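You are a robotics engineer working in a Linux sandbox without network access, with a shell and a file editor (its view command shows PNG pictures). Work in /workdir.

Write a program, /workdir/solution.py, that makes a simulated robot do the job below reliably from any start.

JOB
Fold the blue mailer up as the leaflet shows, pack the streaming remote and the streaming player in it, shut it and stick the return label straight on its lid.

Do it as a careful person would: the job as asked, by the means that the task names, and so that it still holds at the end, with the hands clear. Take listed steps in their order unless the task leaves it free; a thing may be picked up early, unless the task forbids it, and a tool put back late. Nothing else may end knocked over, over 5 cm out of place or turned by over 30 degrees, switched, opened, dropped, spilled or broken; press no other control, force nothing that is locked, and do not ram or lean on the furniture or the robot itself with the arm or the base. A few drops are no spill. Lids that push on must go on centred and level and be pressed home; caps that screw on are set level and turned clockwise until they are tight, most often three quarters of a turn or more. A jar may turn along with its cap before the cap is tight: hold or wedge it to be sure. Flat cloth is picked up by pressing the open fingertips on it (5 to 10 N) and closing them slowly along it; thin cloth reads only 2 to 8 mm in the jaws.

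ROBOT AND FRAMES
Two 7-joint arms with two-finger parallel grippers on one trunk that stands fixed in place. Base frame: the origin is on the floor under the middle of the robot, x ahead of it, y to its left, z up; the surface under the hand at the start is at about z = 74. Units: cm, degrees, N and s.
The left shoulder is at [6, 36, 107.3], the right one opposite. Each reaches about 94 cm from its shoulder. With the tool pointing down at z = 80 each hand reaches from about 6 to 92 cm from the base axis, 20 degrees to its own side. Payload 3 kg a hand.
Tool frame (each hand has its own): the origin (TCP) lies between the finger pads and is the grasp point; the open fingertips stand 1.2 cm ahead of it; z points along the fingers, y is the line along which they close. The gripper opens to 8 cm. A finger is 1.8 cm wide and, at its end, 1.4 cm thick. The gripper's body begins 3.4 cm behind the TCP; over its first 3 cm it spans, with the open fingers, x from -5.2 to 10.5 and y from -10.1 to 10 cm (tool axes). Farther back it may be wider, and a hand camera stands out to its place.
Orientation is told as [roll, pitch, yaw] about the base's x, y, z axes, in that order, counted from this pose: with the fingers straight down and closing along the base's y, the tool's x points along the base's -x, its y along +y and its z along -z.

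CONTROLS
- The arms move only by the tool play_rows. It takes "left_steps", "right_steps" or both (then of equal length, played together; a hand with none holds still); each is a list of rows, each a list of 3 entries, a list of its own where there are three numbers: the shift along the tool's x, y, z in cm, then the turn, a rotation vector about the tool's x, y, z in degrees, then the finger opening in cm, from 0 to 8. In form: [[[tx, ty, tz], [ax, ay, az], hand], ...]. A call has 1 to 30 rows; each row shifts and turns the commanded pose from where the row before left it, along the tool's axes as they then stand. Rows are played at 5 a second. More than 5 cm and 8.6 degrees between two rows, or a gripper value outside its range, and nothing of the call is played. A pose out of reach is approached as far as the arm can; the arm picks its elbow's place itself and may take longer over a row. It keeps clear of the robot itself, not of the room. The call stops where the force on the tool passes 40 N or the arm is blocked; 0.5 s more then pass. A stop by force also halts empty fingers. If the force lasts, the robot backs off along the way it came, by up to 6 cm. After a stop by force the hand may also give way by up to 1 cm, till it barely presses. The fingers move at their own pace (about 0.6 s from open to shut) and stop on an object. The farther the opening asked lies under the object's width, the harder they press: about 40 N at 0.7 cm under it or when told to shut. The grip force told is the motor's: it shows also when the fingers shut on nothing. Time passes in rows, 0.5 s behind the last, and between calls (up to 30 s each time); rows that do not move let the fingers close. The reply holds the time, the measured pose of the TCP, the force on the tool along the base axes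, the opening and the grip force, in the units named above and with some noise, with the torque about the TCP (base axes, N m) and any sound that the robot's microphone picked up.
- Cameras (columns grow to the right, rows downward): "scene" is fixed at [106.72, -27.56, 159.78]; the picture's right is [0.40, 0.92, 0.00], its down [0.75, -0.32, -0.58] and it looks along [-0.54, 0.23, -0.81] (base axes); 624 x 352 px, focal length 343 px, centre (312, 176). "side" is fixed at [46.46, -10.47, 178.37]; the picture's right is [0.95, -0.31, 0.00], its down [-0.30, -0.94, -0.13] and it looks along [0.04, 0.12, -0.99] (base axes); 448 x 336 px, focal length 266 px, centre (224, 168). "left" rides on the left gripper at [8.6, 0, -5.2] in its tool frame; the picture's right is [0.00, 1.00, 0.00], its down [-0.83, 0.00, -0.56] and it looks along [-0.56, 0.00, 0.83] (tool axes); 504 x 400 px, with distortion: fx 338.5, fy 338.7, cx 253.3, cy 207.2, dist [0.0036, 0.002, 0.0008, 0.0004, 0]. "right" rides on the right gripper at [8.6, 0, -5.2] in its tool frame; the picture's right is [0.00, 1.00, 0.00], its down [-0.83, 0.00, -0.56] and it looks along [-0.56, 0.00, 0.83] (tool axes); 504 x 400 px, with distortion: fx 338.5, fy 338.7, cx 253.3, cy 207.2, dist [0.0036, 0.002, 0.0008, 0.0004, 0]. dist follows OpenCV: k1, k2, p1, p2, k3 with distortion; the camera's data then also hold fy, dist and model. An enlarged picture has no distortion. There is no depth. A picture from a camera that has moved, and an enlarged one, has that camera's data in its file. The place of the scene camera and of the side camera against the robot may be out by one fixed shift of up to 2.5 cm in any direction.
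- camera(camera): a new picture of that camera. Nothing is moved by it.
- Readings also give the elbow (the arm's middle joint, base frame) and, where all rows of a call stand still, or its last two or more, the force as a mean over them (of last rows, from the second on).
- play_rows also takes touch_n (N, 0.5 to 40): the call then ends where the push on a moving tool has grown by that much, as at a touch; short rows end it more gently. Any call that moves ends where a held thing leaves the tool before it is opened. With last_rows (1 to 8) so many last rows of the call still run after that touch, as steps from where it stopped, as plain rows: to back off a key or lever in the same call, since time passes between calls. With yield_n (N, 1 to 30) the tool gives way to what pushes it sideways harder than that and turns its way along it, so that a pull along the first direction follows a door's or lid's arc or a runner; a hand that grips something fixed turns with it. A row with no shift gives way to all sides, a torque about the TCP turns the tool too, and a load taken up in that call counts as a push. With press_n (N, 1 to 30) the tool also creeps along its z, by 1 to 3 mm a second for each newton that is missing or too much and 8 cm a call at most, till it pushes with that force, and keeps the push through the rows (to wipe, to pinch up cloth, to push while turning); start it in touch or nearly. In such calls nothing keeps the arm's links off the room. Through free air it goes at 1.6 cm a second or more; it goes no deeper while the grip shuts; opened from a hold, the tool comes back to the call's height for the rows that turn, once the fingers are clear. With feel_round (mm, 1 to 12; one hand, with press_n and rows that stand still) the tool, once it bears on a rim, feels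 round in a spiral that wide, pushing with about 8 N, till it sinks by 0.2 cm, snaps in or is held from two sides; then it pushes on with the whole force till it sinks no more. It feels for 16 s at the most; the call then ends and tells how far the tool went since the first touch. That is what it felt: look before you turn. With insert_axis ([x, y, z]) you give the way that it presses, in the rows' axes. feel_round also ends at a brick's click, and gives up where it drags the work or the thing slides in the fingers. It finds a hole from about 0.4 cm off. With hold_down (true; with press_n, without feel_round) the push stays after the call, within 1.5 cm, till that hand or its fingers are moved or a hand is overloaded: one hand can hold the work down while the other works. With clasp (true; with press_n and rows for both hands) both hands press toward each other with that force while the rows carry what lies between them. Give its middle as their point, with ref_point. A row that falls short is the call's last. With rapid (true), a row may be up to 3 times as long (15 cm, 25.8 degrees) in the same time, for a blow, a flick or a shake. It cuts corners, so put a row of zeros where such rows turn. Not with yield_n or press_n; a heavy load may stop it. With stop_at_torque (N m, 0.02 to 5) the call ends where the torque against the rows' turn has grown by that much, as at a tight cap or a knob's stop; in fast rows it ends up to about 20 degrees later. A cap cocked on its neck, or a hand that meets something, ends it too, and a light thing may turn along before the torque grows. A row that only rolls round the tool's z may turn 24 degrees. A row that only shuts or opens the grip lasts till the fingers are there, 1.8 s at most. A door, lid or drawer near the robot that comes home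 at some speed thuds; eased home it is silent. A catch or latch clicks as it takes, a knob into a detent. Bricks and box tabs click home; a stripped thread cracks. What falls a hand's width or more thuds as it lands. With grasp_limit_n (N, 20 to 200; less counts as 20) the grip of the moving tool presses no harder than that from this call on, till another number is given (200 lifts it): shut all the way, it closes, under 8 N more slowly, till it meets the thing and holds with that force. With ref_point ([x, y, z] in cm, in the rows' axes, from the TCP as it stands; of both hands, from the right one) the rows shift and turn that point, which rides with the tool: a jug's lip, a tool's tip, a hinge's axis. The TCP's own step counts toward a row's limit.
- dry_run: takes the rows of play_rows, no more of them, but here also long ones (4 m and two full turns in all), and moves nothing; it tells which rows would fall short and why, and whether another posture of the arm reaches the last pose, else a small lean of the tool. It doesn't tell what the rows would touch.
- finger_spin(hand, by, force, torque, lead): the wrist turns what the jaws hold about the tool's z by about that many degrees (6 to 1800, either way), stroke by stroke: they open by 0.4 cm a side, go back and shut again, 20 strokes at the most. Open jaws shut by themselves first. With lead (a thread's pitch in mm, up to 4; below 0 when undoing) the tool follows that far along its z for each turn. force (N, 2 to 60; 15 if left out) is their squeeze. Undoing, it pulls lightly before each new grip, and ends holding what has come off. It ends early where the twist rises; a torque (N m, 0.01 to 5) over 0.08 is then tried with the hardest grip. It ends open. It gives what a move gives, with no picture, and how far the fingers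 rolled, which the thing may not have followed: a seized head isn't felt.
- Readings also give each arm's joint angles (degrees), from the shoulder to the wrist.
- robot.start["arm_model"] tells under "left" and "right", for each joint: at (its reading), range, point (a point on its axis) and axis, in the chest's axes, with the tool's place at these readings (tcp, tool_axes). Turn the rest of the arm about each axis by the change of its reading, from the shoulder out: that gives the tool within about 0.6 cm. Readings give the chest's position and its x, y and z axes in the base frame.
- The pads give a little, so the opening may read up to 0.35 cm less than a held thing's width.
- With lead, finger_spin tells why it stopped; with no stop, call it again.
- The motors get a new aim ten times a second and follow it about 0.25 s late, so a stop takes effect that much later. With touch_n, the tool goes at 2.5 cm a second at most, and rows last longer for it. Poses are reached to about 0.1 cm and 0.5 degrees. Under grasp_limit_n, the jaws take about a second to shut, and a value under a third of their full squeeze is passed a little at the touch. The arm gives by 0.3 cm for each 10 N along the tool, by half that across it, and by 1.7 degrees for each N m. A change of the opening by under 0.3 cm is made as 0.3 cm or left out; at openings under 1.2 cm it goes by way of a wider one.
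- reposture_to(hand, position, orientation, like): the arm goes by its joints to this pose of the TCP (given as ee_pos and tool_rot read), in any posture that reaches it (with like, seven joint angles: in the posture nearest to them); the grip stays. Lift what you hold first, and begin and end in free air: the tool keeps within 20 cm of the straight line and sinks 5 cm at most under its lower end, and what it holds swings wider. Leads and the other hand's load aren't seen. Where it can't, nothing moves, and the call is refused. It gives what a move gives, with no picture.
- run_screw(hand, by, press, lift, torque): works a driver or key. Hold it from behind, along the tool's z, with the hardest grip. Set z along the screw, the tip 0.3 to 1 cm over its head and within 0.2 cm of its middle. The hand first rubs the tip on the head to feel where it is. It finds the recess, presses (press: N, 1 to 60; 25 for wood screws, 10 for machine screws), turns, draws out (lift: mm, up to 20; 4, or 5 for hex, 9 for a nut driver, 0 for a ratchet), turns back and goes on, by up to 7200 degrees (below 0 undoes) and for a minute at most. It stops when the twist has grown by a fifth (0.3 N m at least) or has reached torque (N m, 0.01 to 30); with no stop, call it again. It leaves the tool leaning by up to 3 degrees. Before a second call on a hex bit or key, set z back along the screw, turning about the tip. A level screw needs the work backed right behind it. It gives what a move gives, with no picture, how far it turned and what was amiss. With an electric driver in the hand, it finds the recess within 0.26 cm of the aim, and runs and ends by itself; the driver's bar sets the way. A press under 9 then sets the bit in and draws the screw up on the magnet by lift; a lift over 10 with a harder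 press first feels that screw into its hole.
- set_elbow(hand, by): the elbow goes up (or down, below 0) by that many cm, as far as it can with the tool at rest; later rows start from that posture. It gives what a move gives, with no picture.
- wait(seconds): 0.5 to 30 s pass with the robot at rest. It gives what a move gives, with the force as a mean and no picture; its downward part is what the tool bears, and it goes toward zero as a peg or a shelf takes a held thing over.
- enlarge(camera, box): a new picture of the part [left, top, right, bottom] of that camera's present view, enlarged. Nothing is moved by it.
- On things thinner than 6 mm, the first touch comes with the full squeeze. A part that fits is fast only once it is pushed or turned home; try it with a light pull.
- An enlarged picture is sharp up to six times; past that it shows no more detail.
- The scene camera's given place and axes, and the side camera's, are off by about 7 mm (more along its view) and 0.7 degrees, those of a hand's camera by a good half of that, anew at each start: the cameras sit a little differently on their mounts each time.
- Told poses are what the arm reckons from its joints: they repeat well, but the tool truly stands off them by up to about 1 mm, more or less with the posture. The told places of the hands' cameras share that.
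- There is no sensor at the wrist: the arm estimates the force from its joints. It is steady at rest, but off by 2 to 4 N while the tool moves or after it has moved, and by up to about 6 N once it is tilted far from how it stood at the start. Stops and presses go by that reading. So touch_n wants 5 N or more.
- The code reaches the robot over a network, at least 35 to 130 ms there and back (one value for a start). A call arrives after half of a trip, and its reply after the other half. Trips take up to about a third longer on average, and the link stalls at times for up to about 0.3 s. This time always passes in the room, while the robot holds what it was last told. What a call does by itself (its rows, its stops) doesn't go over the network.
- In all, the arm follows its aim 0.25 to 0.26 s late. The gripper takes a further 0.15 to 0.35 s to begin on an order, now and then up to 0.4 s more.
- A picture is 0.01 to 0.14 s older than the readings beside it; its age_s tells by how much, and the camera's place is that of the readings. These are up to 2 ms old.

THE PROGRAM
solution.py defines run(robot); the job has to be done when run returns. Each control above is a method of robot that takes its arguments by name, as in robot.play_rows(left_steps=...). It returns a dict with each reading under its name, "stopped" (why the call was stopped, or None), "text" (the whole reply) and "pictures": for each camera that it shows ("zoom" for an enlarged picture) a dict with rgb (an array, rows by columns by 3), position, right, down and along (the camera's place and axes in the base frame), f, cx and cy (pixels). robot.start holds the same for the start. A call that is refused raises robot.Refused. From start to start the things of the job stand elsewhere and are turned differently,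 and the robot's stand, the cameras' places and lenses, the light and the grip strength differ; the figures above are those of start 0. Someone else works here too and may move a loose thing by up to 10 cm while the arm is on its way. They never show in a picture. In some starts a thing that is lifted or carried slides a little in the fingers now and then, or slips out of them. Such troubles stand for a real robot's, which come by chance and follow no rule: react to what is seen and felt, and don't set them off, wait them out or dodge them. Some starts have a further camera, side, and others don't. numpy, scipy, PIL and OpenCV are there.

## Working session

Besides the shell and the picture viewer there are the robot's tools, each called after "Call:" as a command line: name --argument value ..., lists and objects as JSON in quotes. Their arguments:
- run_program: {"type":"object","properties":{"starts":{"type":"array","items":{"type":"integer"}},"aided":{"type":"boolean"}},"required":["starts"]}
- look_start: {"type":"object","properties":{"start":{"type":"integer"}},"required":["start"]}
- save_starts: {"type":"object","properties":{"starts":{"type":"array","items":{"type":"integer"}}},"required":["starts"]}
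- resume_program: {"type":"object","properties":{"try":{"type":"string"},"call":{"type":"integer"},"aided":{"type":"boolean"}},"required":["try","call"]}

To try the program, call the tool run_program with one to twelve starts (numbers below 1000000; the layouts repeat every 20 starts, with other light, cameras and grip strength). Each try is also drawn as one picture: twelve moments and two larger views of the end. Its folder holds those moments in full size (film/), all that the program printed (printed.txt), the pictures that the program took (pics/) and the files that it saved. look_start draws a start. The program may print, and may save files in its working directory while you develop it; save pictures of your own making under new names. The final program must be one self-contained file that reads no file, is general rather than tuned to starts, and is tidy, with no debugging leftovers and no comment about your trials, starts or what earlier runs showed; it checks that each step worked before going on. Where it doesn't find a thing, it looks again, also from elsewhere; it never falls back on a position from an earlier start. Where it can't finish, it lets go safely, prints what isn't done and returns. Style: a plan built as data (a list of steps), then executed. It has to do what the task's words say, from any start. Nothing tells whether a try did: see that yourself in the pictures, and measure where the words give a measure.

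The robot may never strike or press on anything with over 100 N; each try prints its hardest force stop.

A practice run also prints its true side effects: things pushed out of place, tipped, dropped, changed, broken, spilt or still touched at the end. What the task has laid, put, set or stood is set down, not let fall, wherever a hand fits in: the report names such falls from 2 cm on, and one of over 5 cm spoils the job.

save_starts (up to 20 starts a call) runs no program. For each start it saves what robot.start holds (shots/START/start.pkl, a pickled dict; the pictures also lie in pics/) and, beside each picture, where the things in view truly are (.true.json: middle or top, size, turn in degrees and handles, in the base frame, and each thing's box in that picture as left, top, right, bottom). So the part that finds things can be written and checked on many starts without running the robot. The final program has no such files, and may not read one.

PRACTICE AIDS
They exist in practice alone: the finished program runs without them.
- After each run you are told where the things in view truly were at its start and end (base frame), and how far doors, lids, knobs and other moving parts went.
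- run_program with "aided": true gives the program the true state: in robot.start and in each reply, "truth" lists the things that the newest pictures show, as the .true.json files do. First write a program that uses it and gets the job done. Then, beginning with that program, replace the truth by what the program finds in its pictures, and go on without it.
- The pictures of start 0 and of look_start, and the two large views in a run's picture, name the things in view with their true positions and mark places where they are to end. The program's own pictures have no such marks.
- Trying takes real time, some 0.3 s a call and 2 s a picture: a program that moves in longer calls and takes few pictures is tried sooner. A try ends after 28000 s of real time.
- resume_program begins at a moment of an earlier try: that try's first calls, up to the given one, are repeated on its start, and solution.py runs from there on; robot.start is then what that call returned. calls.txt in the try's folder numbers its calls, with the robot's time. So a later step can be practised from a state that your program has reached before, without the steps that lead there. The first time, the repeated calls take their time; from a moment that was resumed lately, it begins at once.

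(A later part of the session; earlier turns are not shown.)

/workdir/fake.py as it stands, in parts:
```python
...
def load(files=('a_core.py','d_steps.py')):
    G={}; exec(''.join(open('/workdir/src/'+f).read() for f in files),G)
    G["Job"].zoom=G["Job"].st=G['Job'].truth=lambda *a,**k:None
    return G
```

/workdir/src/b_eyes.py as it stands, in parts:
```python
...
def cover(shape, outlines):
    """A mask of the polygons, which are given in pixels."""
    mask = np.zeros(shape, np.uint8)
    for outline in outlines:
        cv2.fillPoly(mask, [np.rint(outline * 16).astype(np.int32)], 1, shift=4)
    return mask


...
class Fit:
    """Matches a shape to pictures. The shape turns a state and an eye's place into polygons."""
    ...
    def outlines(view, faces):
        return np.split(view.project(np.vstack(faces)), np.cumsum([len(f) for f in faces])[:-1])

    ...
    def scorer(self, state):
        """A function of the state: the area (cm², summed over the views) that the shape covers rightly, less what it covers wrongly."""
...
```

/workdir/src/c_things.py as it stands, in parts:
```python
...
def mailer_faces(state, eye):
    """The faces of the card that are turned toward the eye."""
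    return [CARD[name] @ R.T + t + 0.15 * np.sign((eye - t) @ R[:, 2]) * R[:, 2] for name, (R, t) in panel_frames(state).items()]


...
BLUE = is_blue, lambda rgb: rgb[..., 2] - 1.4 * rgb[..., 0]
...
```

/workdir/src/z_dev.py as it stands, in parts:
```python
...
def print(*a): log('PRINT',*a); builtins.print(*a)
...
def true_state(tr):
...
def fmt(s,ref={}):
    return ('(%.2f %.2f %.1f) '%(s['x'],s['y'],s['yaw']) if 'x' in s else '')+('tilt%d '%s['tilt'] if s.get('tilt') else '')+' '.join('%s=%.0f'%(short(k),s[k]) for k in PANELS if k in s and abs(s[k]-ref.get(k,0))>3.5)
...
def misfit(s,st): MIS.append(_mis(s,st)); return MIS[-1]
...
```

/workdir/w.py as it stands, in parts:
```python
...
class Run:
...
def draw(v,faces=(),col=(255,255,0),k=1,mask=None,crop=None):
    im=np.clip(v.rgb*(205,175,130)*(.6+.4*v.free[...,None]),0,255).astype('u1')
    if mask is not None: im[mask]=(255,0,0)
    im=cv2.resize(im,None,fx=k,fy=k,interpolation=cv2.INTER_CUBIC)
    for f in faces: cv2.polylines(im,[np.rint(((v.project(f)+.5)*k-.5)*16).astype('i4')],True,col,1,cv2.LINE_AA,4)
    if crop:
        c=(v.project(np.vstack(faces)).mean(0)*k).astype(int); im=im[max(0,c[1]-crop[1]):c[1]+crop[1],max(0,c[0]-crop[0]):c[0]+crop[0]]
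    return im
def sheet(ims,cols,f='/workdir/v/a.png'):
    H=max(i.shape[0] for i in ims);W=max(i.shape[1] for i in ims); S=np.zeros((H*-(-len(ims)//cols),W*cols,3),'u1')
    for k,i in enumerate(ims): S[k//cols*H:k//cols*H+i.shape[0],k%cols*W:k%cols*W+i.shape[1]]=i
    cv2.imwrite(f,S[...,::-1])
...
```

Call:
run_program --starts '[12,17]' --aided true

```text
start 12: the program ran to its end; ended at 1041 s after 462 calls; force stops 0; side effects: none; picture: runs/086_start12/film.png
truly, at the start (base frame, cm): blue mailer middle [55.3, -5.3, 74.1], turned -87.0 degrees; streaming remote middle [47.3, 25.4, 74.8], turned -68.0 degrees; blue mailer inside top [55.7, -5.3, 74.3], turned -87.0 degrees; streaming player middle [65.1, 24.0, 74.8], turned -109.0 degrees; return label middle [59.4, -44.0, 81.5], turned -78.0 degrees; blue mailer right inner wall middle [56.2, -24.1, 74.1], turned to 0.0 degrees (shut 90.0, open 0.0); blue mailer right wall top middle [56.1, -20.9, 74.1], turned to 0.0 degrees (shut 90.0, open 0.0); blue mailer right outer wall middle [55.9, -17.6, 74.1], turned to -0.0 degrees (shut 90.0, open 0.0); blue mailer right front ear middle [47.7, -17.1, 74.1], turned to -0.0 degrees (shut 90.0, open 0.0); blue mailer right back ear middle [64.1, -16.3, 74.1], turned to 0.0 degrees (shut 90.0, open 0.0); label feeder middle [63.4, -43.1, 77.7], turned -78.0 degrees; blue mailer front wall middle [47.0, -5.8, 74.1], turned to 0.0 degrees (shut 90.0, open 0.0); blue mailer right lid wing middle [72.4, -14.8, 74.1], turned to 0.0 degrees (shut 90.0, open 0.0); blue mailer left inner wall middle [54.3, 13.5, 74.1], turned to 0.0 degrees (shut 90.0, open 0.0); blue mailer back wall middle [63.6, -4.9, 74.1], turned to -0.0 degrees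 (shut 90.0, open 0.0); blue mailer left wall top middle [54.5, 10.2, 74.1], turned to 0.0 degrees (shut 90.0, open 0.0)
truly, at the end (base frame, cm): blue mailer middle [55.7, 1.5, 74.1], turned -87.0 degrees; streaming remote middle [42.6, 48.4, 74.8], turned 0.0 degrees; blue mailer inside top [56.1, 1.5, 74.3], turned -87.0 degrees; streaming player middle [54.1, 44.0, 74.8], turned -109.0 degrees; return label middle [59.4, -44.0, 81.5], turned -78.0 degrees; blue mailer left inner wall middle [55.0, 17.7, 80.5], turned to -22.9 degrees (shut 90.0, open 0.0); label feeder middle [63.4, -43.1, 77.7], turned -78.0 degrees; blue mailer left lid wing middle [60.6, 12.1, 85.3], turned to 0.0 degrees (shut 90.0, open 0.0); blue mailer left wall top middle [55.1, 14.8, 78.9], turned to -0.2 degrees (shut 90.0, open 0.0); bottom letter boxes door middle [69.7, -70.6, 107.0], turned to 0.0 degrees (shut 0.0, open 105.0); blue mailer right lid wing middle [61.6, -8.6, 85.3], turned to -1.4 degrees (shut 90.0, open 0.0); blue mailer tuck flap middle [60.9, 1.7, 93.1], turned to -0.1 degrees (shut 90.0, open 0.0); blue mailer left outer wall middle [55.2, 12.7, 76.4], turned to 49.6 degrees (shut 90.0, open 0.0); blue mailer right wall top middle [56.1, -7.5, 80.1], turned to 77.1 degrees (shut 90.0, open 0.0); blue mailer left front ear middle [52.2, 10.5, 77.0], turned to 85.7 degrees (shut 90.0, open 0.0); blue mailer left back ear middle [58.3, 10.7, 77.0], turned to 87.2 degrees (shut 90.0, open 0.0)
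truly, parts that move: blue mailer right inner wall turns from 90 (shut) to 0 (open) degrees: 0 at the start, 0 to 126.2 on the way, 102 at the end; blue mailer right wall top turns from 90 (shut) to 0 (open) degrees: 0 at the start, 0 to 79.5 on the way, 77.1 at the end; blue mailer right outer wall turns from 90 (shut) to 0 (open) degrees: -0 at the start, -0 to 93.3 on the way, 89.7 at the end; blue mailer right front ear turns from 90 (shut) to 0 (open) degrees: -0 at the start, -48.9 to 147.6 on the way, 89.5 at the end; blue mailer right back ear turns from 90 (shut) to 0 (open) degrees: 0 at the start, -1.2 to 166.4 on the way, 89.5 at the end; blue mailer front wall turns from 90 (shut) to 0 (open) degrees: 0 at the start, 0 to 155.7 on the way, 88.4 at the end; blue mailer right lid wing turns from 90 (shut) to 0 (open) degrees: 0 at the start, -7 to 0 on the way, -1.4 at the end; blue mailer left inner wall turns from 90 (shut) to 0 (open) degrees: 0 at the start, -52.8 to 1.8 on the way, -22.9 at the end
crease the front wall: the crease front stands at 121 degrees
roll the right inner wall in and lock it: the crease ('outer', -1) stands at 175 degrees
roll the right inner wall in and lock it: the tabs have not clicked home
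roll the right inner wall in and lock it: dev: skipped
roll the right inner wall in and lock it: dev: skipped
Not done: roll the right inner wall in and lock it; roll the left inner wall in and lock it; fold the left wing in; fold the right wing in; fold the tuck flap in; pack the remote; pack the player; bring the lid over; tuck the lid in; press the lid home; lay the label on the lid; press the label on

start 17: the program ran to its end; ended at 345 s after 165 calls; force stops 1, the hardest at 40 N; side effects: none; picture: runs/086_start17/film.png
truly, at the start (base frame, cm): blue mailer middle [43.7, -13.6, 74.2], turned -36.0 degrees; streaming remote middle [38.3, 25.6, 74.8], turned -79.0 degrees; blue mailer inside top [43.9, -13.2, 74.3], turned -36.0 degrees; streaming player middle [52.9, 30.4, 74.8], turned 9.0 degrees; return label middle [42.5, -34.2, 81.5], turned -107.0 degrees; label feeder middle [46.4, -35.4, 77.7], turned -107.0 degrees; blue mailer right front ear middle [48.1, -26.9, 74.2], turned to -0.0 degrees (shut 90.0, open 0.0); blue mailer left lid wing middle [44.9, 6.0, 74.2], turned to 0.0 degrees (shut 90.0, open 0.0); blue mailer right outer wall middle [53.7, -20.7, 74.2], turned to -0.0 degrees (shut 90.0, open 0.0); blue mailer tuck flap middle [57.8, 6.3, 74.1], turned to 0.0 degrees (shut 90.0, open 0.0); blue mailer right wall top middle [56.4, -22.6, 74.2], turned to 0.0 degrees (shut 90.0, open 0.0); blue mailer right inner wall middle [59.0, -24.5, 74.2], turned to 0.0 degrees (shut 90.0, open 0.0); blue mailer front wall middle [38.8, -20.3, 74.2], turned to 0.0 degrees (shut 90.0, open 0.0); blue mailer lid middle [53.3, -0.1, 74.2], turned to 0.0 degrees (shut 90.0, open 0.0); blue mailer right back ear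 middle [57.7, -13.5, 74.2], turned to -0.0 degrees (shut 90.0, open 0.0); blue mailer left back ear middle [39.2, -0.3, 74.2], turned to 0.0 degrees (shut 90.0, open 0.0)
truly, at the end (base frame, cm): blue mailer middle [28.0, -2.6, 75.0], turned -100.0 degrees; streaming remote middle [37.5, 52.9, 74.8], turned 0.0 degrees; blue mailer inside top [28.4, -2.6, 75.1], turned -100.0 degrees; streaming player middle [44.2, 44.1, 74.8], turned 9.0 degrees; return label middle [42.5, -34.2, 81.5], turned -107.0 degrees; bottom letter boxes door middle [59.7, -65.6, 107.0], turned to 0.0 degrees (shut 0.0, open 105.0); label feeder middle [46.4, -35.4, 77.7], turned -107.0 degrees; teal t-shirt middle [67.9, 48.3, 78.1], its own corners (two of the hem, then the upper outer ends) [[74.4, 48.3, 74.6], [68.3, 48.1, 74.6], [64.5, 57.7, 74.6], [73.0, 40.2, 74.6]], the middle of its top edge [60.4, 51.2, 75.1], 18% lying open; network plug middle [61.6, -48.8, 74.6], turned 90.0 degrees; network plug middle [61.6, -53.2, 74.6], turned 90.0 degrees; blue mailer right lid wing middle [42.4, -15.7, 74.5], turned to 0.1 degrees (shut 90.0, open 0.0)
truly, parts that move: blue mailer right front ear turns from 90 (shut) to 0 (open) degrees: -0 at the start, -0 to -0 on the way, 0 at the end; blue mailer left lid wing turns from 90 (shut) to 0 (open) degrees: 0 at the start, 0 to 0.1 on the way, 0.1 at the end; blue mailer right outer wall turns from 90 (shut) to 0 (open) degrees: -0 at the start, -0 to 0.1 on the way, 0 at the end; blue mailer tuck flap turns from 90 (shut) to 0 (open) degrees: 0 at the start, 0 to 1.7 on the way, 1.4 at the end; blue mailer right wall top turns from 90 (shut) to 0 (open) degrees: 0 at the start, 0 to 0 on the way, -0 at the end; blue mailer right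 inner wall turns from 90 (shut) to 0 (open) degrees: 0 at the start, 0 to 0 on the way, 0 at the end; blue mailer front wall turns from 90 (shut) to 0 (open) degrees: 0 at the start, 0 to 108.2 on the way, 52.8 at the end; blue mailer lid turns from 90 (shut) to 0 (open) degrees: 0 at the start, 0 to 7 on the way, 4.5 at the end
set the remote aside: the remote is not in the fingers
bend the back wall: there is no room for a finger under the lid's edge
bend the back wall: stopped in row 4 (left hand): the force on the tool passed its limit at 40 N (the readings are from after the stop); the commanded pose is now the measured one
bend the back wall: the mailer is not to be made out
bend the back wall: the mailer is not to be made out
Not done: bend the back wall; raise the back wall; crease the front wall; fold the left ears in; fold the right ears in; raise the right side wall; raise the left side wall; roll the right inner wall in and lock it; roll the left inner wall in and lock it; fold the left wing in; fold the right wing in; fold the tuck flap in; pack the remote; pack the player; bring the lid over; tuck the lid in; press the lid home; lay the label on the lid; press the label on
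```

```bash
cd /workdir && ./lg 0 200
```

```text
/workdir/runs/086_start12
== 0 find the mailer, the table edge and the label @0 t0 real0
  find@22 the label ([59.47, -44.11, 81.5], 12.3) true [59.4, -44.0, 81.5] 12.0 tilt 0
  look@28 m0/0 (55.34 -5.35 3.0)  | err (0.04 -0.05 0.0) 
  edge 35.48 end 56.0 [ 0.1  0.   0.5 -0.2 -0.4  0. ] [-0.2 -0.1 -0.3 -0.1  0.2  0. ]
== 1 set the remote aside @28 t48 real37
  find@30 the remote ([47.27, 25.5, 74.0], 22.1) true [47.3, 25.4, 74.8] 22.0 tilt 0
  find@32 the remote ([47.28, 25.51, 74.0], 22.2) true [47.3, 25.4, 74.8] 22.0 tilt 0
  find@44 the remote ([42.57, 48.55, 74.0], -90.1) true [42.6, 48.4, 74.8] -90.0 tilt 0
  look@48 m0 (55.35 -5.34 3.0)  | err (0.05 -0.04 -0.0) 
== 2 draw the player aside @48 t83 real65
  find@50 the player ([65.09, 24.0, 74.0], -19.5) true [65.1, 24.0, 74.8] -19.0 tilt 0
  find@52 the player ([65.13, 23.98, 74.0], -19.4) true [65.1, 24.0, 74.8] -19.0 tilt 0
  find@60 the player ([54.12, 44.04, 74.0], -19.2) true [54.1, 44.0, 74.8] -19.0 tilt 0
  look@64 m0 (55.34 -5.36 3.0) LI=4 | err (0.04 -0.06 0.0) LI+4 
== 3 raise the front wall @64 t120 real96
  look@78 m0 (43.09 -3.40 2.3) LI=4 | err (-0.01 -0.00 0.3) LI+4 
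  look@91 m0 (42.05 -3.53 0.6) LI=4 | err (-0.05 -0.03 0.6) LI+4 
  look@105 m0 (42.46 -3.63 0.6) F=61 | err (-0.04 -0.03 0.6) 
== 4 bend the back wall @105 t211 real187
  look@109 m0 (37.62 -3.94 -8.5)  | err (-0.06 -0.10 0.2) 
  look@111 m0 (36.50 -3.98 -9.3)  | err (-0.07 -0.12 0.0) 
  look@121 m0 (36.27 -4.08 -9.5) B=14 lid=4 | err (-0.04 -0.18 0.3) 
  look@124 m0 (37.71 -4.07 -9.2) B=11 lid=5 | err (-0.03 -0.17 0.3) 
  look@126 m0 (38.54 -4.02 -9.1) F=52 B=10 lid=5 | err (-0.06 -0.22 0.2) 
  look@128 m0 (38.99 -4.02 -9.1) F=52 B=10 lid=5 | err (-0.05 -0.22 0.5) 
  look@134 m16/14/14/14 (39.05 -3.80 -9.4) LO=5 LFE=15 RO=6 RFE=12 | err (-0.15 -0.00 -0.4) RO+6 RFE+12 tilt11
== 5 raise the back wall @134 t272 real270
  look@139 m0 (39.02 -4.00 -9.1) F=51 B=10 lid=4 | err (-0.05 -0.20 0.4) 
  look@155 m0 (38.95 -3.85 -9.4) B=71 lid=6 | err (-0.05 -0.05 0.6) 
== 6 crease the front wall @155 t330 real330
  look@168 m0 (52.13 0.24 0.5) B=65 | err (0.03 0.04 0.5) 
  look@181 m3 (55.28 0.24 0.0) F=61 B=64 | err (0.08 0.04 0.0) 
  STOP@188 crease_front:903 stopped in row 16 (right hand): the force on the tool changed by as much as was asked; the commanded pose now 
  STOP@189 crease_front:903 stopped in row 8 (right hand): the force on the tool changed by as much as was asked; the commanded pose now l
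  look@200 m9 (56.04 0.29 1.9) F=121 B=63 LFE=-3 RFE=-4 | err (0.04 -0.01 -0.1) LFE+12 RFE+12 
PRINT crease the front wall: the crease front stands at 121 degrees
  look@202 m9 (56.04 0.31 1.9) F=120 B=64 LFE=-3 RFE=-3 | err (0.04 0.01 -0.1) LFE+12 RFE+12 
== 6 crease the front wall @202 t434 real444
  STOP@209 crease_front:903 stopped in row 16 (right hand): the force on the tool changed by as much as was asked; the commanded pose now 
  look@220 m3 (56.36 0.36 2.8) F=90 B=64 LFE=-24 RFE=-24 | err (0.06 -0.04 -0.2) 
== 7 fold the left ears in @220 t481 real490
  look@247 m13/14/14/14 (56.36 0.37 3.2) B=58 LT=4 LFE=72 LBE=89 RFE=-24 | err (0.06 -0.03 0.2) LT+4 
== 8 fold the right ears in @247 t555 real630
  look@260 m8 (55.06 2.05 0.2) B=58 LT=4 LFE=71 LBE=89 RFE=-24 | err (0.06 0.05 0.2) LFE-4 
  look@287 m12/12/12/12 (55.10 2.08 0.4) B=57 LT=4 LFE=67 LBE=90 RT=4 RFE=70 RBE=90 | err (0.10 0.08 0.4) LT+4 LFE-7 
== 9 raise the right side wall @287 t652 real786
  look@310 m9 (55.21 2.11 0.8) B=58 LT=4 LFE=68 RO=44 RFE=72 RBE=90 | err (0.11 0.01 -0.2) LT+4 LFE-7 RT-4 
== 10 raise the left side wall @310 t709 real887
  look@323 m3 (55.17 -0.00 0.4) B=58 LT=7 LFE=70 RO=43 RFE=80 RBE=90 | err (0.17 -0.00 0.4) LT+6 LFE-4 RT-4 RFE-5 
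  look@346 m9 (55.54 1.45 2.1) F=83 B=59 LO=36 LT=8 RT=-8 RBE=90 | err (0.04 0.05 0.1) LO-16 LT+8 LI+25 LFE-8 RT-8 
== 11 roll the right inner wall in and lock it @346 t787 real1010
  >>@382 latch:1011 heard: click, click
  look@396 m30/30/27/8 (55.20 1.42 2.3) F=90 B=85 lid=2 LO=51 LT=-6 LI=-16 LFE=85 RO=175 RT=-19 RI=5 RFE=84 RBE=59 | err (-0.00 -0.08 0.3) LT-6 LI+7 RT-97 
PRINT roll the right inner wall in and lock it: the crease ('outer', -1) stands at 175 degrees
  look@398 m8 (55.32 1.43 2.5) F=89 B=85 lid=2 LO=51 LT=-8 LI=-14 LFE=85 RO=170 RT=-23 RI=5 RFE=83 RBE=60 | err (0.12 -0.07 0.5) LT-8 LI+8 RT-101 
== 11 roll the right inner wall in and lock it @398 t900 real1242
PRINT roll the right inner wall in and lock it: the tabs have not clicked home
  look@460 m7 (55.70 1.44 2.6) F=91 B=86 lid=6 LO=50 LT=-8 LI=-15 LFE=86 LBE=89 RO=170 RT=-21 RI=8 RFE=87 RBE=61 | err (-0.00 -0.06 -0.4) LT-7 LI+8 RT-98 
== 11 roll the right inner wall in and lock it @460 t1039 real1499
PRINT roll the right inner wall in and lock it: dev: skipped
  look@462 m4 (55.70 1.41 2.6) F=91 B=86 lid=7 LO=49 LT=-6 LI=-15 LFE=86 RO=178 RT=-34 RI=10 RFE=87 RBE=80 | err (-0.00 -0.09 -0.4) LT-6 LI+8 RT-111 
== 11 roll the right inner wall in and lock it @462 t1039 real1503
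PRINT roll the right inner wall in and lock it: dev: skipped
END @462 real1503
/workdir/runs/086_start17
== 0 find the mailer, the table edge and the label @0 t0 real0
  find@22 the label ([42.49, -34.21, 81.5], -17.1) true [42.5, -34.2, 81.5] -17.0 tilt 0
  look@28 m0/0 (43.61 -13.64 54.4)  | err (-0.07 -0.05 -0.1) 
  edge 25.46 end 61.0 [-0.  -0.1  1.  -0.2 -0.4 -0.1] [ 0.4 -0.1 -0.6  0.4 -0.   0. ]
== 1 set the remote aside @28 t47 real36
  find@30 the remote ([38.2, 25.64, 74.0], 11.2) true [38.3, 25.6, 74.8] 11.0 tilt 0
  find@32 the remote ([38.4, 25.69, 74.0], 11.3) true [38.3, 25.6, 74.8] 11.0 tilt 0
  STOP@38 carry:1147 stopped in row 7 (left hand): the held thing left the tool; the commanded pose is now the measured one
PRINT set the remote aside: the remote is not in the fingers
  look@45 m0 (43.62 -13.62 54.4)  | err (-0.06 -0.03 -0.1) 
== 1 set the remote aside @45 t80 real60
  find@47 the remote ([38.24, 30.13, 74.0], 23.3) true [38.3, 30.0, 74.8] 23.0 tilt 0
  find@49 the remote ([38.42, 30.23, 74.0], 23.5) true [38.3, 30.0, 74.8] 23.0 tilt 0
  find@61 the remote ([37.45, 52.82, 74.0], -90.1) true [37.5, 52.9, 74.8] -90.0 tilt 0
  look@65 m0 (43.62 -13.63 54.4)  | err (-0.06 -0.04 -0.1) 
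== 2 draw the player aside @65 t117 real89
  find@67 the player ([52.75, 30.3, 74.0], -81.1) true [52.9, 30.4, 74.8] -81.0 tilt 0
  find@69 the player ([52.76, 30.27, 74.0], -81.3) true [52.9, 30.4, 74.8] -81.0 tilt 0
  find@77 the player ([44.15, 43.8, 74.0], -81.6) true [44.2, 44.1, 74.8] -81.0 tilt 0
  look@81 m0 (43.62 -13.65 54.4)  | err (-0.06 -0.05 -0.1) 
== 3 raise the front wall @81 t152 real118
  look@96 m0 (31.83 -3.47 10.0) RI=5 | err (-0.07 -0.07 -0.0) RI+5 
  look@109 m0 (32.43 -2.25 2.8) RI=4 | err (-0.07 -0.05 -0.2) RI+4 
  look@123 m0 (33.29 -2.15 3.0) F=57 RI=6 | err (-0.11 -0.05 0.0) RI+6 
== 4 bend the back wall @123 t250 real224
  look@127 m0 (27.39 -2.38 -7.9) RI=5 | err (-0.14 -0.04 0.1) RI+5 
  look@129 m0 (26.51 -2.36 -9.5)  | err (-0.08 -0.06 0.0) 
  look@139 m1 (26.40 -2.43 -9.8) B=12 lid=7 | err (-0.10 -0.09 0.1) 
  look@143 m0 (34.61 -2.43 -8.7) F=52 B=8 lid=7 | err (-0.09 -0.09 -0.0) 
  look@145 m0 (38.89 -2.56 -8.5) lid=4 | err (-0.09 -0.04 0.1) 
  look@147 m0 (39.49 -2.59 -9.1) lid=6 | err (-0.08 -0.07 -0.1) 
PRINT bend the back wall: there is no room for a finger under the lid's edge
  look@153 m4 (40.67 -2.62 -10.5) lid=4 LFE=10 | err (-0.13 -0.02 0.5) tilt8
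== 4 bend the back wall @153 t317 real316
  STOP@157 draw_floor:851 stopped in row 4 (left hand): the force on the tool passed its limit at 40 N (the readings are from after the 
PRINT bend the back wall: stopped in row 4 (left hand): the force on the tool passed its limit at 40 N (the readings are from after the stop); the commanded pose is now the measured one
  look@163 m405/405/34/38 (40.67 -2.62 -10.5) lid=4 LFE=10 | err (12.67 -0.02 -0.5) tilt9
PRINT bend the back wall: the mailer is not to be made out
  look@165 m413/417/31/31 (40.67 -2.62 -10.5) lid=4 LFE=10 | err (12.67 -0.02 -0.5) tilt9
PRINT bend the back wall: the mailer is not to be made out
END @165 real354
```

```bash
cd /workdir && ./lo 086_start12 10 210 | tail -22; ./lo 086_start17 4 200 | head -36
```

```text
   [unpinch:740 @317] l:[-5.4  3.1  4. ] F[ 0 -1  0] g4.99 | (55.02 -0.02 0.2) B=60 RO=41 RFE=85
   [unpinch:741 @318] l:[-5.5  3.1  9. ] F[ 1 -1  1] g4.99 | (55.02 -0.02 0.2) B=60 RO=41 RFE=85
   [park:185 @319] l:[-5.5  3.  25.6] F[ 1 -1  0] g4.99 | (55.01 0.00 0.0) B=60 RFE=85
  look@323 m3 (55.17 -0.00 0.4) B=58 LT=7 LFE=70 RO=43 RFE=80 RBE=90 | err (0.17 -0.00 0.4) LT+6 LFE-4 RT-4 RFE-5 
   [pinch:731 @324] r:[-5.5 -8.2  7.9] F[ 2  0 -1] g4.99 | (55.02 -0.02 0.3) B=60 RO=41 RFE=85
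   [pinch:732 @325] r:[-5.5 -6.   4. ] F[ 1  2 -1] g4.99 | (55.91 2.75 -3.3) tilt21 B=60 lid=4 RO=47 RFE=84
   [pinch:733 @326] r:[-5.4 -6.   4. ] F[ 0  2 -1] g1.23 | (56.58 2.55 -5.0) tilt23 F=79 B=60 lid=4 RO=44
   [pinch:734 @327] r:[-5.3 -6.   4.1] F[2 3 1] g0.33 | (55.40 3.01 0.8) tilt25 F=86 B=60 lid=4 RO=25
   [pinch_front:750 @328] r:[-5.5 -6.   4.2] F[-1  3  3] g0.31 | (55.10 3.16 1.5) tilt25 F=86 B=60 lid=4 RO=25
   [lean_front:754 @329] r:[-6.1 -6.   3.9] F[2 2 0] g0.29 | (54.39 3.45 4.7) tilt25 F=79 B=60 lid=4
   [raise_side:962 @330] r:[-6.  -6.4  4.2] F[ 1  2 -1] g0.29 | (54.35 3.15 5.7) tilt32 F=76 B=60 lid=4
   [raise_side:965 @331] l:[-0.3 18.9  7.1] F[4 0 3] g8.01 | (54.62 2.46 3.8) tilt26 F=78 LO=-14 LT=-8 LI=-7 RFE=71
   [raise_side:966 @332] l:[-0.2 15.9  4.7] F[3 4 2] g8.01 | (54.93 1.76 1.6) tilt17 F=79 LO=-7 LT=-13 LI=-12 RFE=70
   [raise_side:967 @333] r:[-6.1 -6.3  4. ] F[ 0 -8  0] g0.29 | (54.90 1.86 1.3) tilt10 F=80 LO=13 LT=-14 LI=-16 RFE=71
   [raise_side:968 @334] l:[0.2 7.8 8.6] F[ 8 21  4] g3.10 | (55.30 0.60 0.0) tilt3 F=78 LO=100 LT=11 LI=-53 LFE=156 LBE=111 RFE=70
   [raise_side:969 @335] l:[-0.3 18.5 10.7] F[ 2 -2  0] g7.02 | (55.08 1.41 0.3) tilt1 F=79 LO=52 LI=-23 LFE=86 RFE=70
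   [park:185 @336] l:[-0.2 18.5 25.6] F[ 2 -1  0] g7.02 | (55.12 1.41 0.3) tilt1 F=79 B=60 lid=4 LI=-23 LFE=86 RFE=70
   [lean_front:754 @339] r:[-5.2 -5.9  4.2] F[0 2 2] g0.33 | (55.40 1.48 1.4) tilt2 F=84 lid=4 LFE=86 RO=24 RT=9 RI=7 RFE=70
   [unpinch:740 @340] r:[-5.2 -5.9  4.4] F[ 1  1 -2] g5.02 | (55.51 1.41 2.3) F=82 lid=4 LFE=86 RO=30 RFE=71
   [unpinch:741 @341] r:[-5.4 -8.4  8.3] F[ 0  3 -2] g5.02 | (55.51 1.41 2.3) F=82 lid=4 LFE=86 RO=30 RFE=71
   [park:185 @342] r:[-5.4 -8.4 25.6] F[ 1  1 -1] g5.02 | (55.51 1.41 2.3) F=82 lid=4 LFE=86 RO=30 RFE=71
  look@346 m9 (55.54 1.45 2.1) F=83 B=59 LO=36 LT=8 RT=-8 RBE=90 | err (0.04 0.05 0.1) LO-16 LT+8 LI+25 LFE-8 RT-8 
== 4 bend the back wall @123 t250 real224
   [bend_back:861 @124] l:[-0.1 -3.1  1.5] F[ 1 -1  0] g6.01 | (33.40 -2.10 3.1) 
   [bend_back:862 @125] l:[ 0.1 -3.   0.3] F[-1  2  7] g6.01 | (33.54 -2.10 3.3) 
   [draw_floor:851 @126] l:[-7.2 -2.6  0.3] F[ 3  0 10] g6.01 | (27.52 -2.34 -8.0) 
  look@127 m0 (27.39 -2.38 -7.9) RI=5 | err (-0.14 -0.04 0.1) RI+5 
   [draw_floor:851 @128] l:[-1.8 -3.   0.3] F[3 0 9] g6.01 | (26.58 -2.30 -9.6) 
  look@129 m0 (26.51 -2.36 -9.5)  | err (-0.08 -0.06 0.0) 
   [bend_back:865 @130] l:[-0.9 -2.9  0.2] F[-2  2 13] g6.01 | (26.50 -2.30 -9.4) tilt12 
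   [bend_back:867 @131] r:[28.8 -3.9  1.1] F[0 1 0] g0.00 | (26.50 -2.30 -9.4) tilt12 
   [bend_back:868 @132] r:[26.6 -4.   3.1] F[3 1 0] g0.00 | (26.50 -2.30 -9.4) tilt12 
   [bend_back:869 @133] l:[-1.  -2.9  0.3] F[-3  1 10] g6.01 r:[26.6 -4.   3. ] F[ 2  1 -1] g0.00 | (26.50 -2.32 -9.9) B=8 lid=7
   [bend_back:871 @134] l:[-1.  -2.9  0.3] F[-3  2 10] g5.97 r:[26.  -4.   3.7] F[0 0 1] g0.00 | (26.50 -2.34 -10.0) B=13 lid=6
   [bend_back:871 @135] l:[-1.  -2.9  0.3] F[-3  2 11] g5.97 r:[28.3 -3.9  2.3] F[0 2 1] g0.00 | (26.50 -2.34 -10.0) B=13 lid=6
   [park:185 @136] r:[28.2 -4.1 15.1] F[ 0  1 -1] g0.00 | (26.50 -2.34 -10.0) B=13
  look@139 m1 (26.40 -2.43 -9.8) B=12 lid=7 | err (-0.10 -0.09 0.1) 
   [bend_back:874 @140] l:[-2.  -2.8  0.3] F[3 0 8] g3.55 | (25.70 -2.20 -9.8) B=11 lid=6
   [draw_floor:851 @141] l:[ 9.5 -0.8  0.3] F[-4  1 10] g3.47 | (33.70 -2.32 -8.8) B=10 lid=5
   [draw_floor:851 @142] l:[10.7 -0.6  0.3] F[-3  0  9] g3.51 | (34.70 -2.34 -8.7) B=9 lid=5
  look@143 m0 (34.61 -2.43 -8.7) F=52 B=8 lid=7 | err (-0.09 -0.09 -0.0) 
   [draw_floor:851 @144] l:[ 7.3 -1.4  0.3] F[-4  0 10] g3.51 | (38.98 -2.52 -8.6) lid=5
  look@145 m0 (38.89 -2.56 -8.5) lid=4 | err (-0.09 -0.04 0.1) 
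   [draw_floor:851 @146] l:[ 3.7 -1.8  0.3] F[-4  0 11] g3.47 | (39.56 -2.52 -9.0) lid=5
  look@147 m0 (39.49 -2.59 -9.1) lid=6 | err (-0.08 -0.07 -0.1) 
PRINT bend the back wall: there is no room for a finger under the lid's edge
   [let_go:1296 @148] l:[ 3.2 -1.7  4.9] F[0 0 0] g6.01 | (40.78 -2.56 -10.5) tilt8 B=8 lid=5
   [park:185 @149] l:[ 3.2 -1.8 14.7] F[-1  1 -1] g6.01 | (40.78 -2.56 -10.5) tilt8 B=8 lid=5
  look@153 m4 (40.67 -2.62 -10.5) lid=4 LFE=10 | err (-0.13 -0.02 0.5) tilt8
== 4 bend the back wall @153 t317 real316
   [bend_back:861 @154] l:[-0.1 -2.9  1.3] F[1 0 0] g6.01 | (40.70 -2.56 -10.4) tilt4 B=8 lid=5
   [bend_back:862 @155] l:[ 0.  -3.   0.3] F[-2  3  9] g6.01 | (40.70 -2.60 -10.5) B=8 lid=5
   [draw_floor:851 @156] l:[-11.6  -5.2   0.3] F[3 2 9] g6.01 | (29.74 -2.68 -9.4) B=9 lid=5
  STOP@157 draw_floor:851 stopped in row 4 (left hand): the force on the tool passed its limit at 40 N (the readings are from after the 
   [draw_floor:851 @157] l:[-12.5  -5.3   0.4] F[-2  2  4] g6.01 | (28.82 -2.60 -9.6) B=9 lid=4
PRINT bend the back wall: stopped in row 4 (left hand): the force on the tool passed its limit at 40 N (the readings are from after the stop); the commanded pose is now the measured one
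   [let_go:1296 @158] l:[-12.4  -5.3   5.4] F[ 0 -1 -1] g8.00 | (27.94 -2.56 -10.2) tilt6 B=9 lid=4
   [park:185 @159] l:[-12.5  -5.3  15. ] F[1 0 0] g8.00 | (28.00 -2.56 -10.5) tilt9 B=9 lid=4
```

```bash
cd /workdir && cat > /tmp/t.py <<'E'
from w import *
R=Run('086_start12'); C=pickle.load(open(R.d+'/calls.pkl','rb'))
before,shape,changed,T,k,e=C['look',396]
vs=R.before(396,2); fit=Fit(mailer_faces,vs,*BLUE); sc=fit.scorer(before)
T={k:v for k,v in T.items() if k!='tilt'}; print(fmt(T)); T={**before,**changed,**T}
print(sc(e),sc(T),fit.misfit(e),fit.misfit(T))
sheet([draw(v,mailer_faces(s,v.place),k=2,crop=(340,260)) for s in (e,T) for v in vs],2)
E
PYTHONPATH=. python3 /tmp/t.py
```

```text
Traceback (most recent call last):
  File "/tmp/t.py", line 1, in <module>
    from w import *
  File "/workdir/w.py", line 2, in <module>
    import pickle,sys,time,glob,numpy as np,cv2
ModuleNotFoundError: No module named 'cv2'
```

View /workdir/v/a.png

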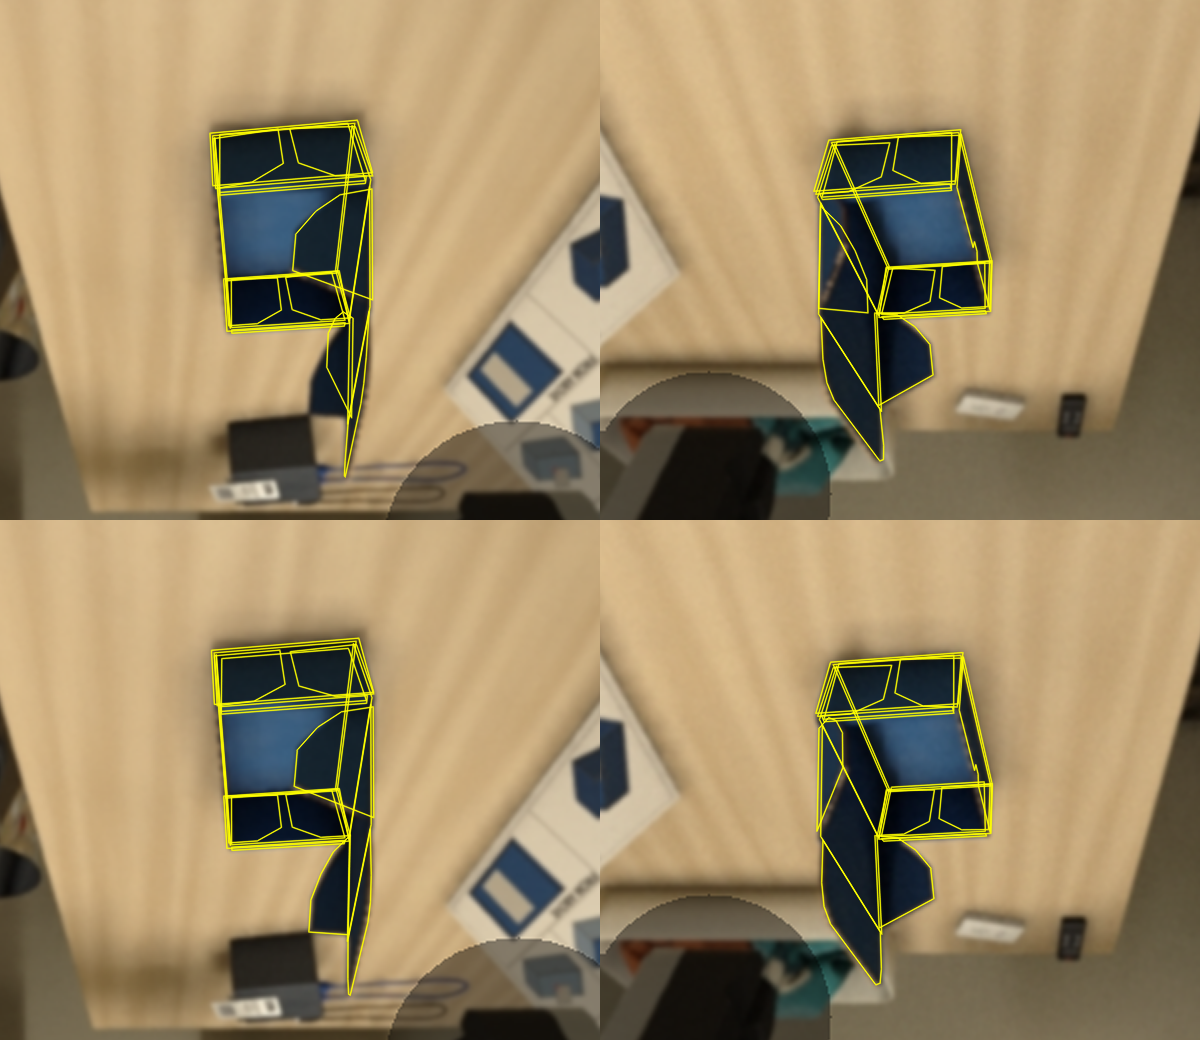

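```bash
cd /workdir && cat > t.py <<'E'
from w import *
ims=[]
for r,n in (('086_start12',247),('086_start12',287),('086_start12',396)):
    R=Run(r); C=pickle.load(open(R.d+'/calls.pkl','rb'))
    before,shape,changed,T,k,e=C['look',n]
    vs=R.before(n,2); fit=Fit(mailer_faces,vs,*BLUE); sc=fit.scorer(before)
    T={k:v for k,v in T.items() if k!='tilt'}; print(fmt(T)); T={**before,**changed,**T}
    print(sc(e),sc(T),fit.misfit(e),fit.misfit(T))
    for v,m,b in zip(vs,fit.masks,fit.bare):
        sh=cover(m.shape,Fit.outlines(v,mailer_faces(T,v.place)))
        ims.append(draw(v,mailer_faces(T,v.place),k=2,crop=(300,250),mask=np.where(sh,b,m)&(v.free>0)))
sheet(ims,2)
C=pickle.load(open('runs/084_start12/calls.pkl','rb'))
for n in (389,396,406,423): print(n,fmt(true_state(C[n][2]['truth'])[0]))
E
python3 t.py
```

```text
(56.30 0.40 3.0) LFE=74 RFE=-24
1233.1707 1096.366 13.782992995568245 58.184841510792474
(55.00 2.00 0.0) LFE=74 LBE=87
1193.0127 1168.6074 11.67243935992229 7.573174111173414
(55.20 1.50 2.0) LO=51 LI=-23 LFE=86 LBE=87 RT=78
596.25183 572.194 8.341703313328908 25.84093976248503
389 (55.01 1.89 0.0) F=87 B=87 LO=90 LT=80 LI=99 LFE=90 LBE=90
396 (55.01 1.91 -0.0) tilt1 F=88 B=87 LT=80 RO=90 RT=77 RI=102 RFE=90 RBE=90
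406 (54.61 2.12 0.5) F=89 LT=80 LW=87 RO=90 RT=76 RI=103 RFE=90 RBE=90
423 (59.54 2.41 6.4) F=89 lid=13 LO=90 LT=80 LI=99 LFE=90 LBE=90 LW=87 RT=77 RW=37
```

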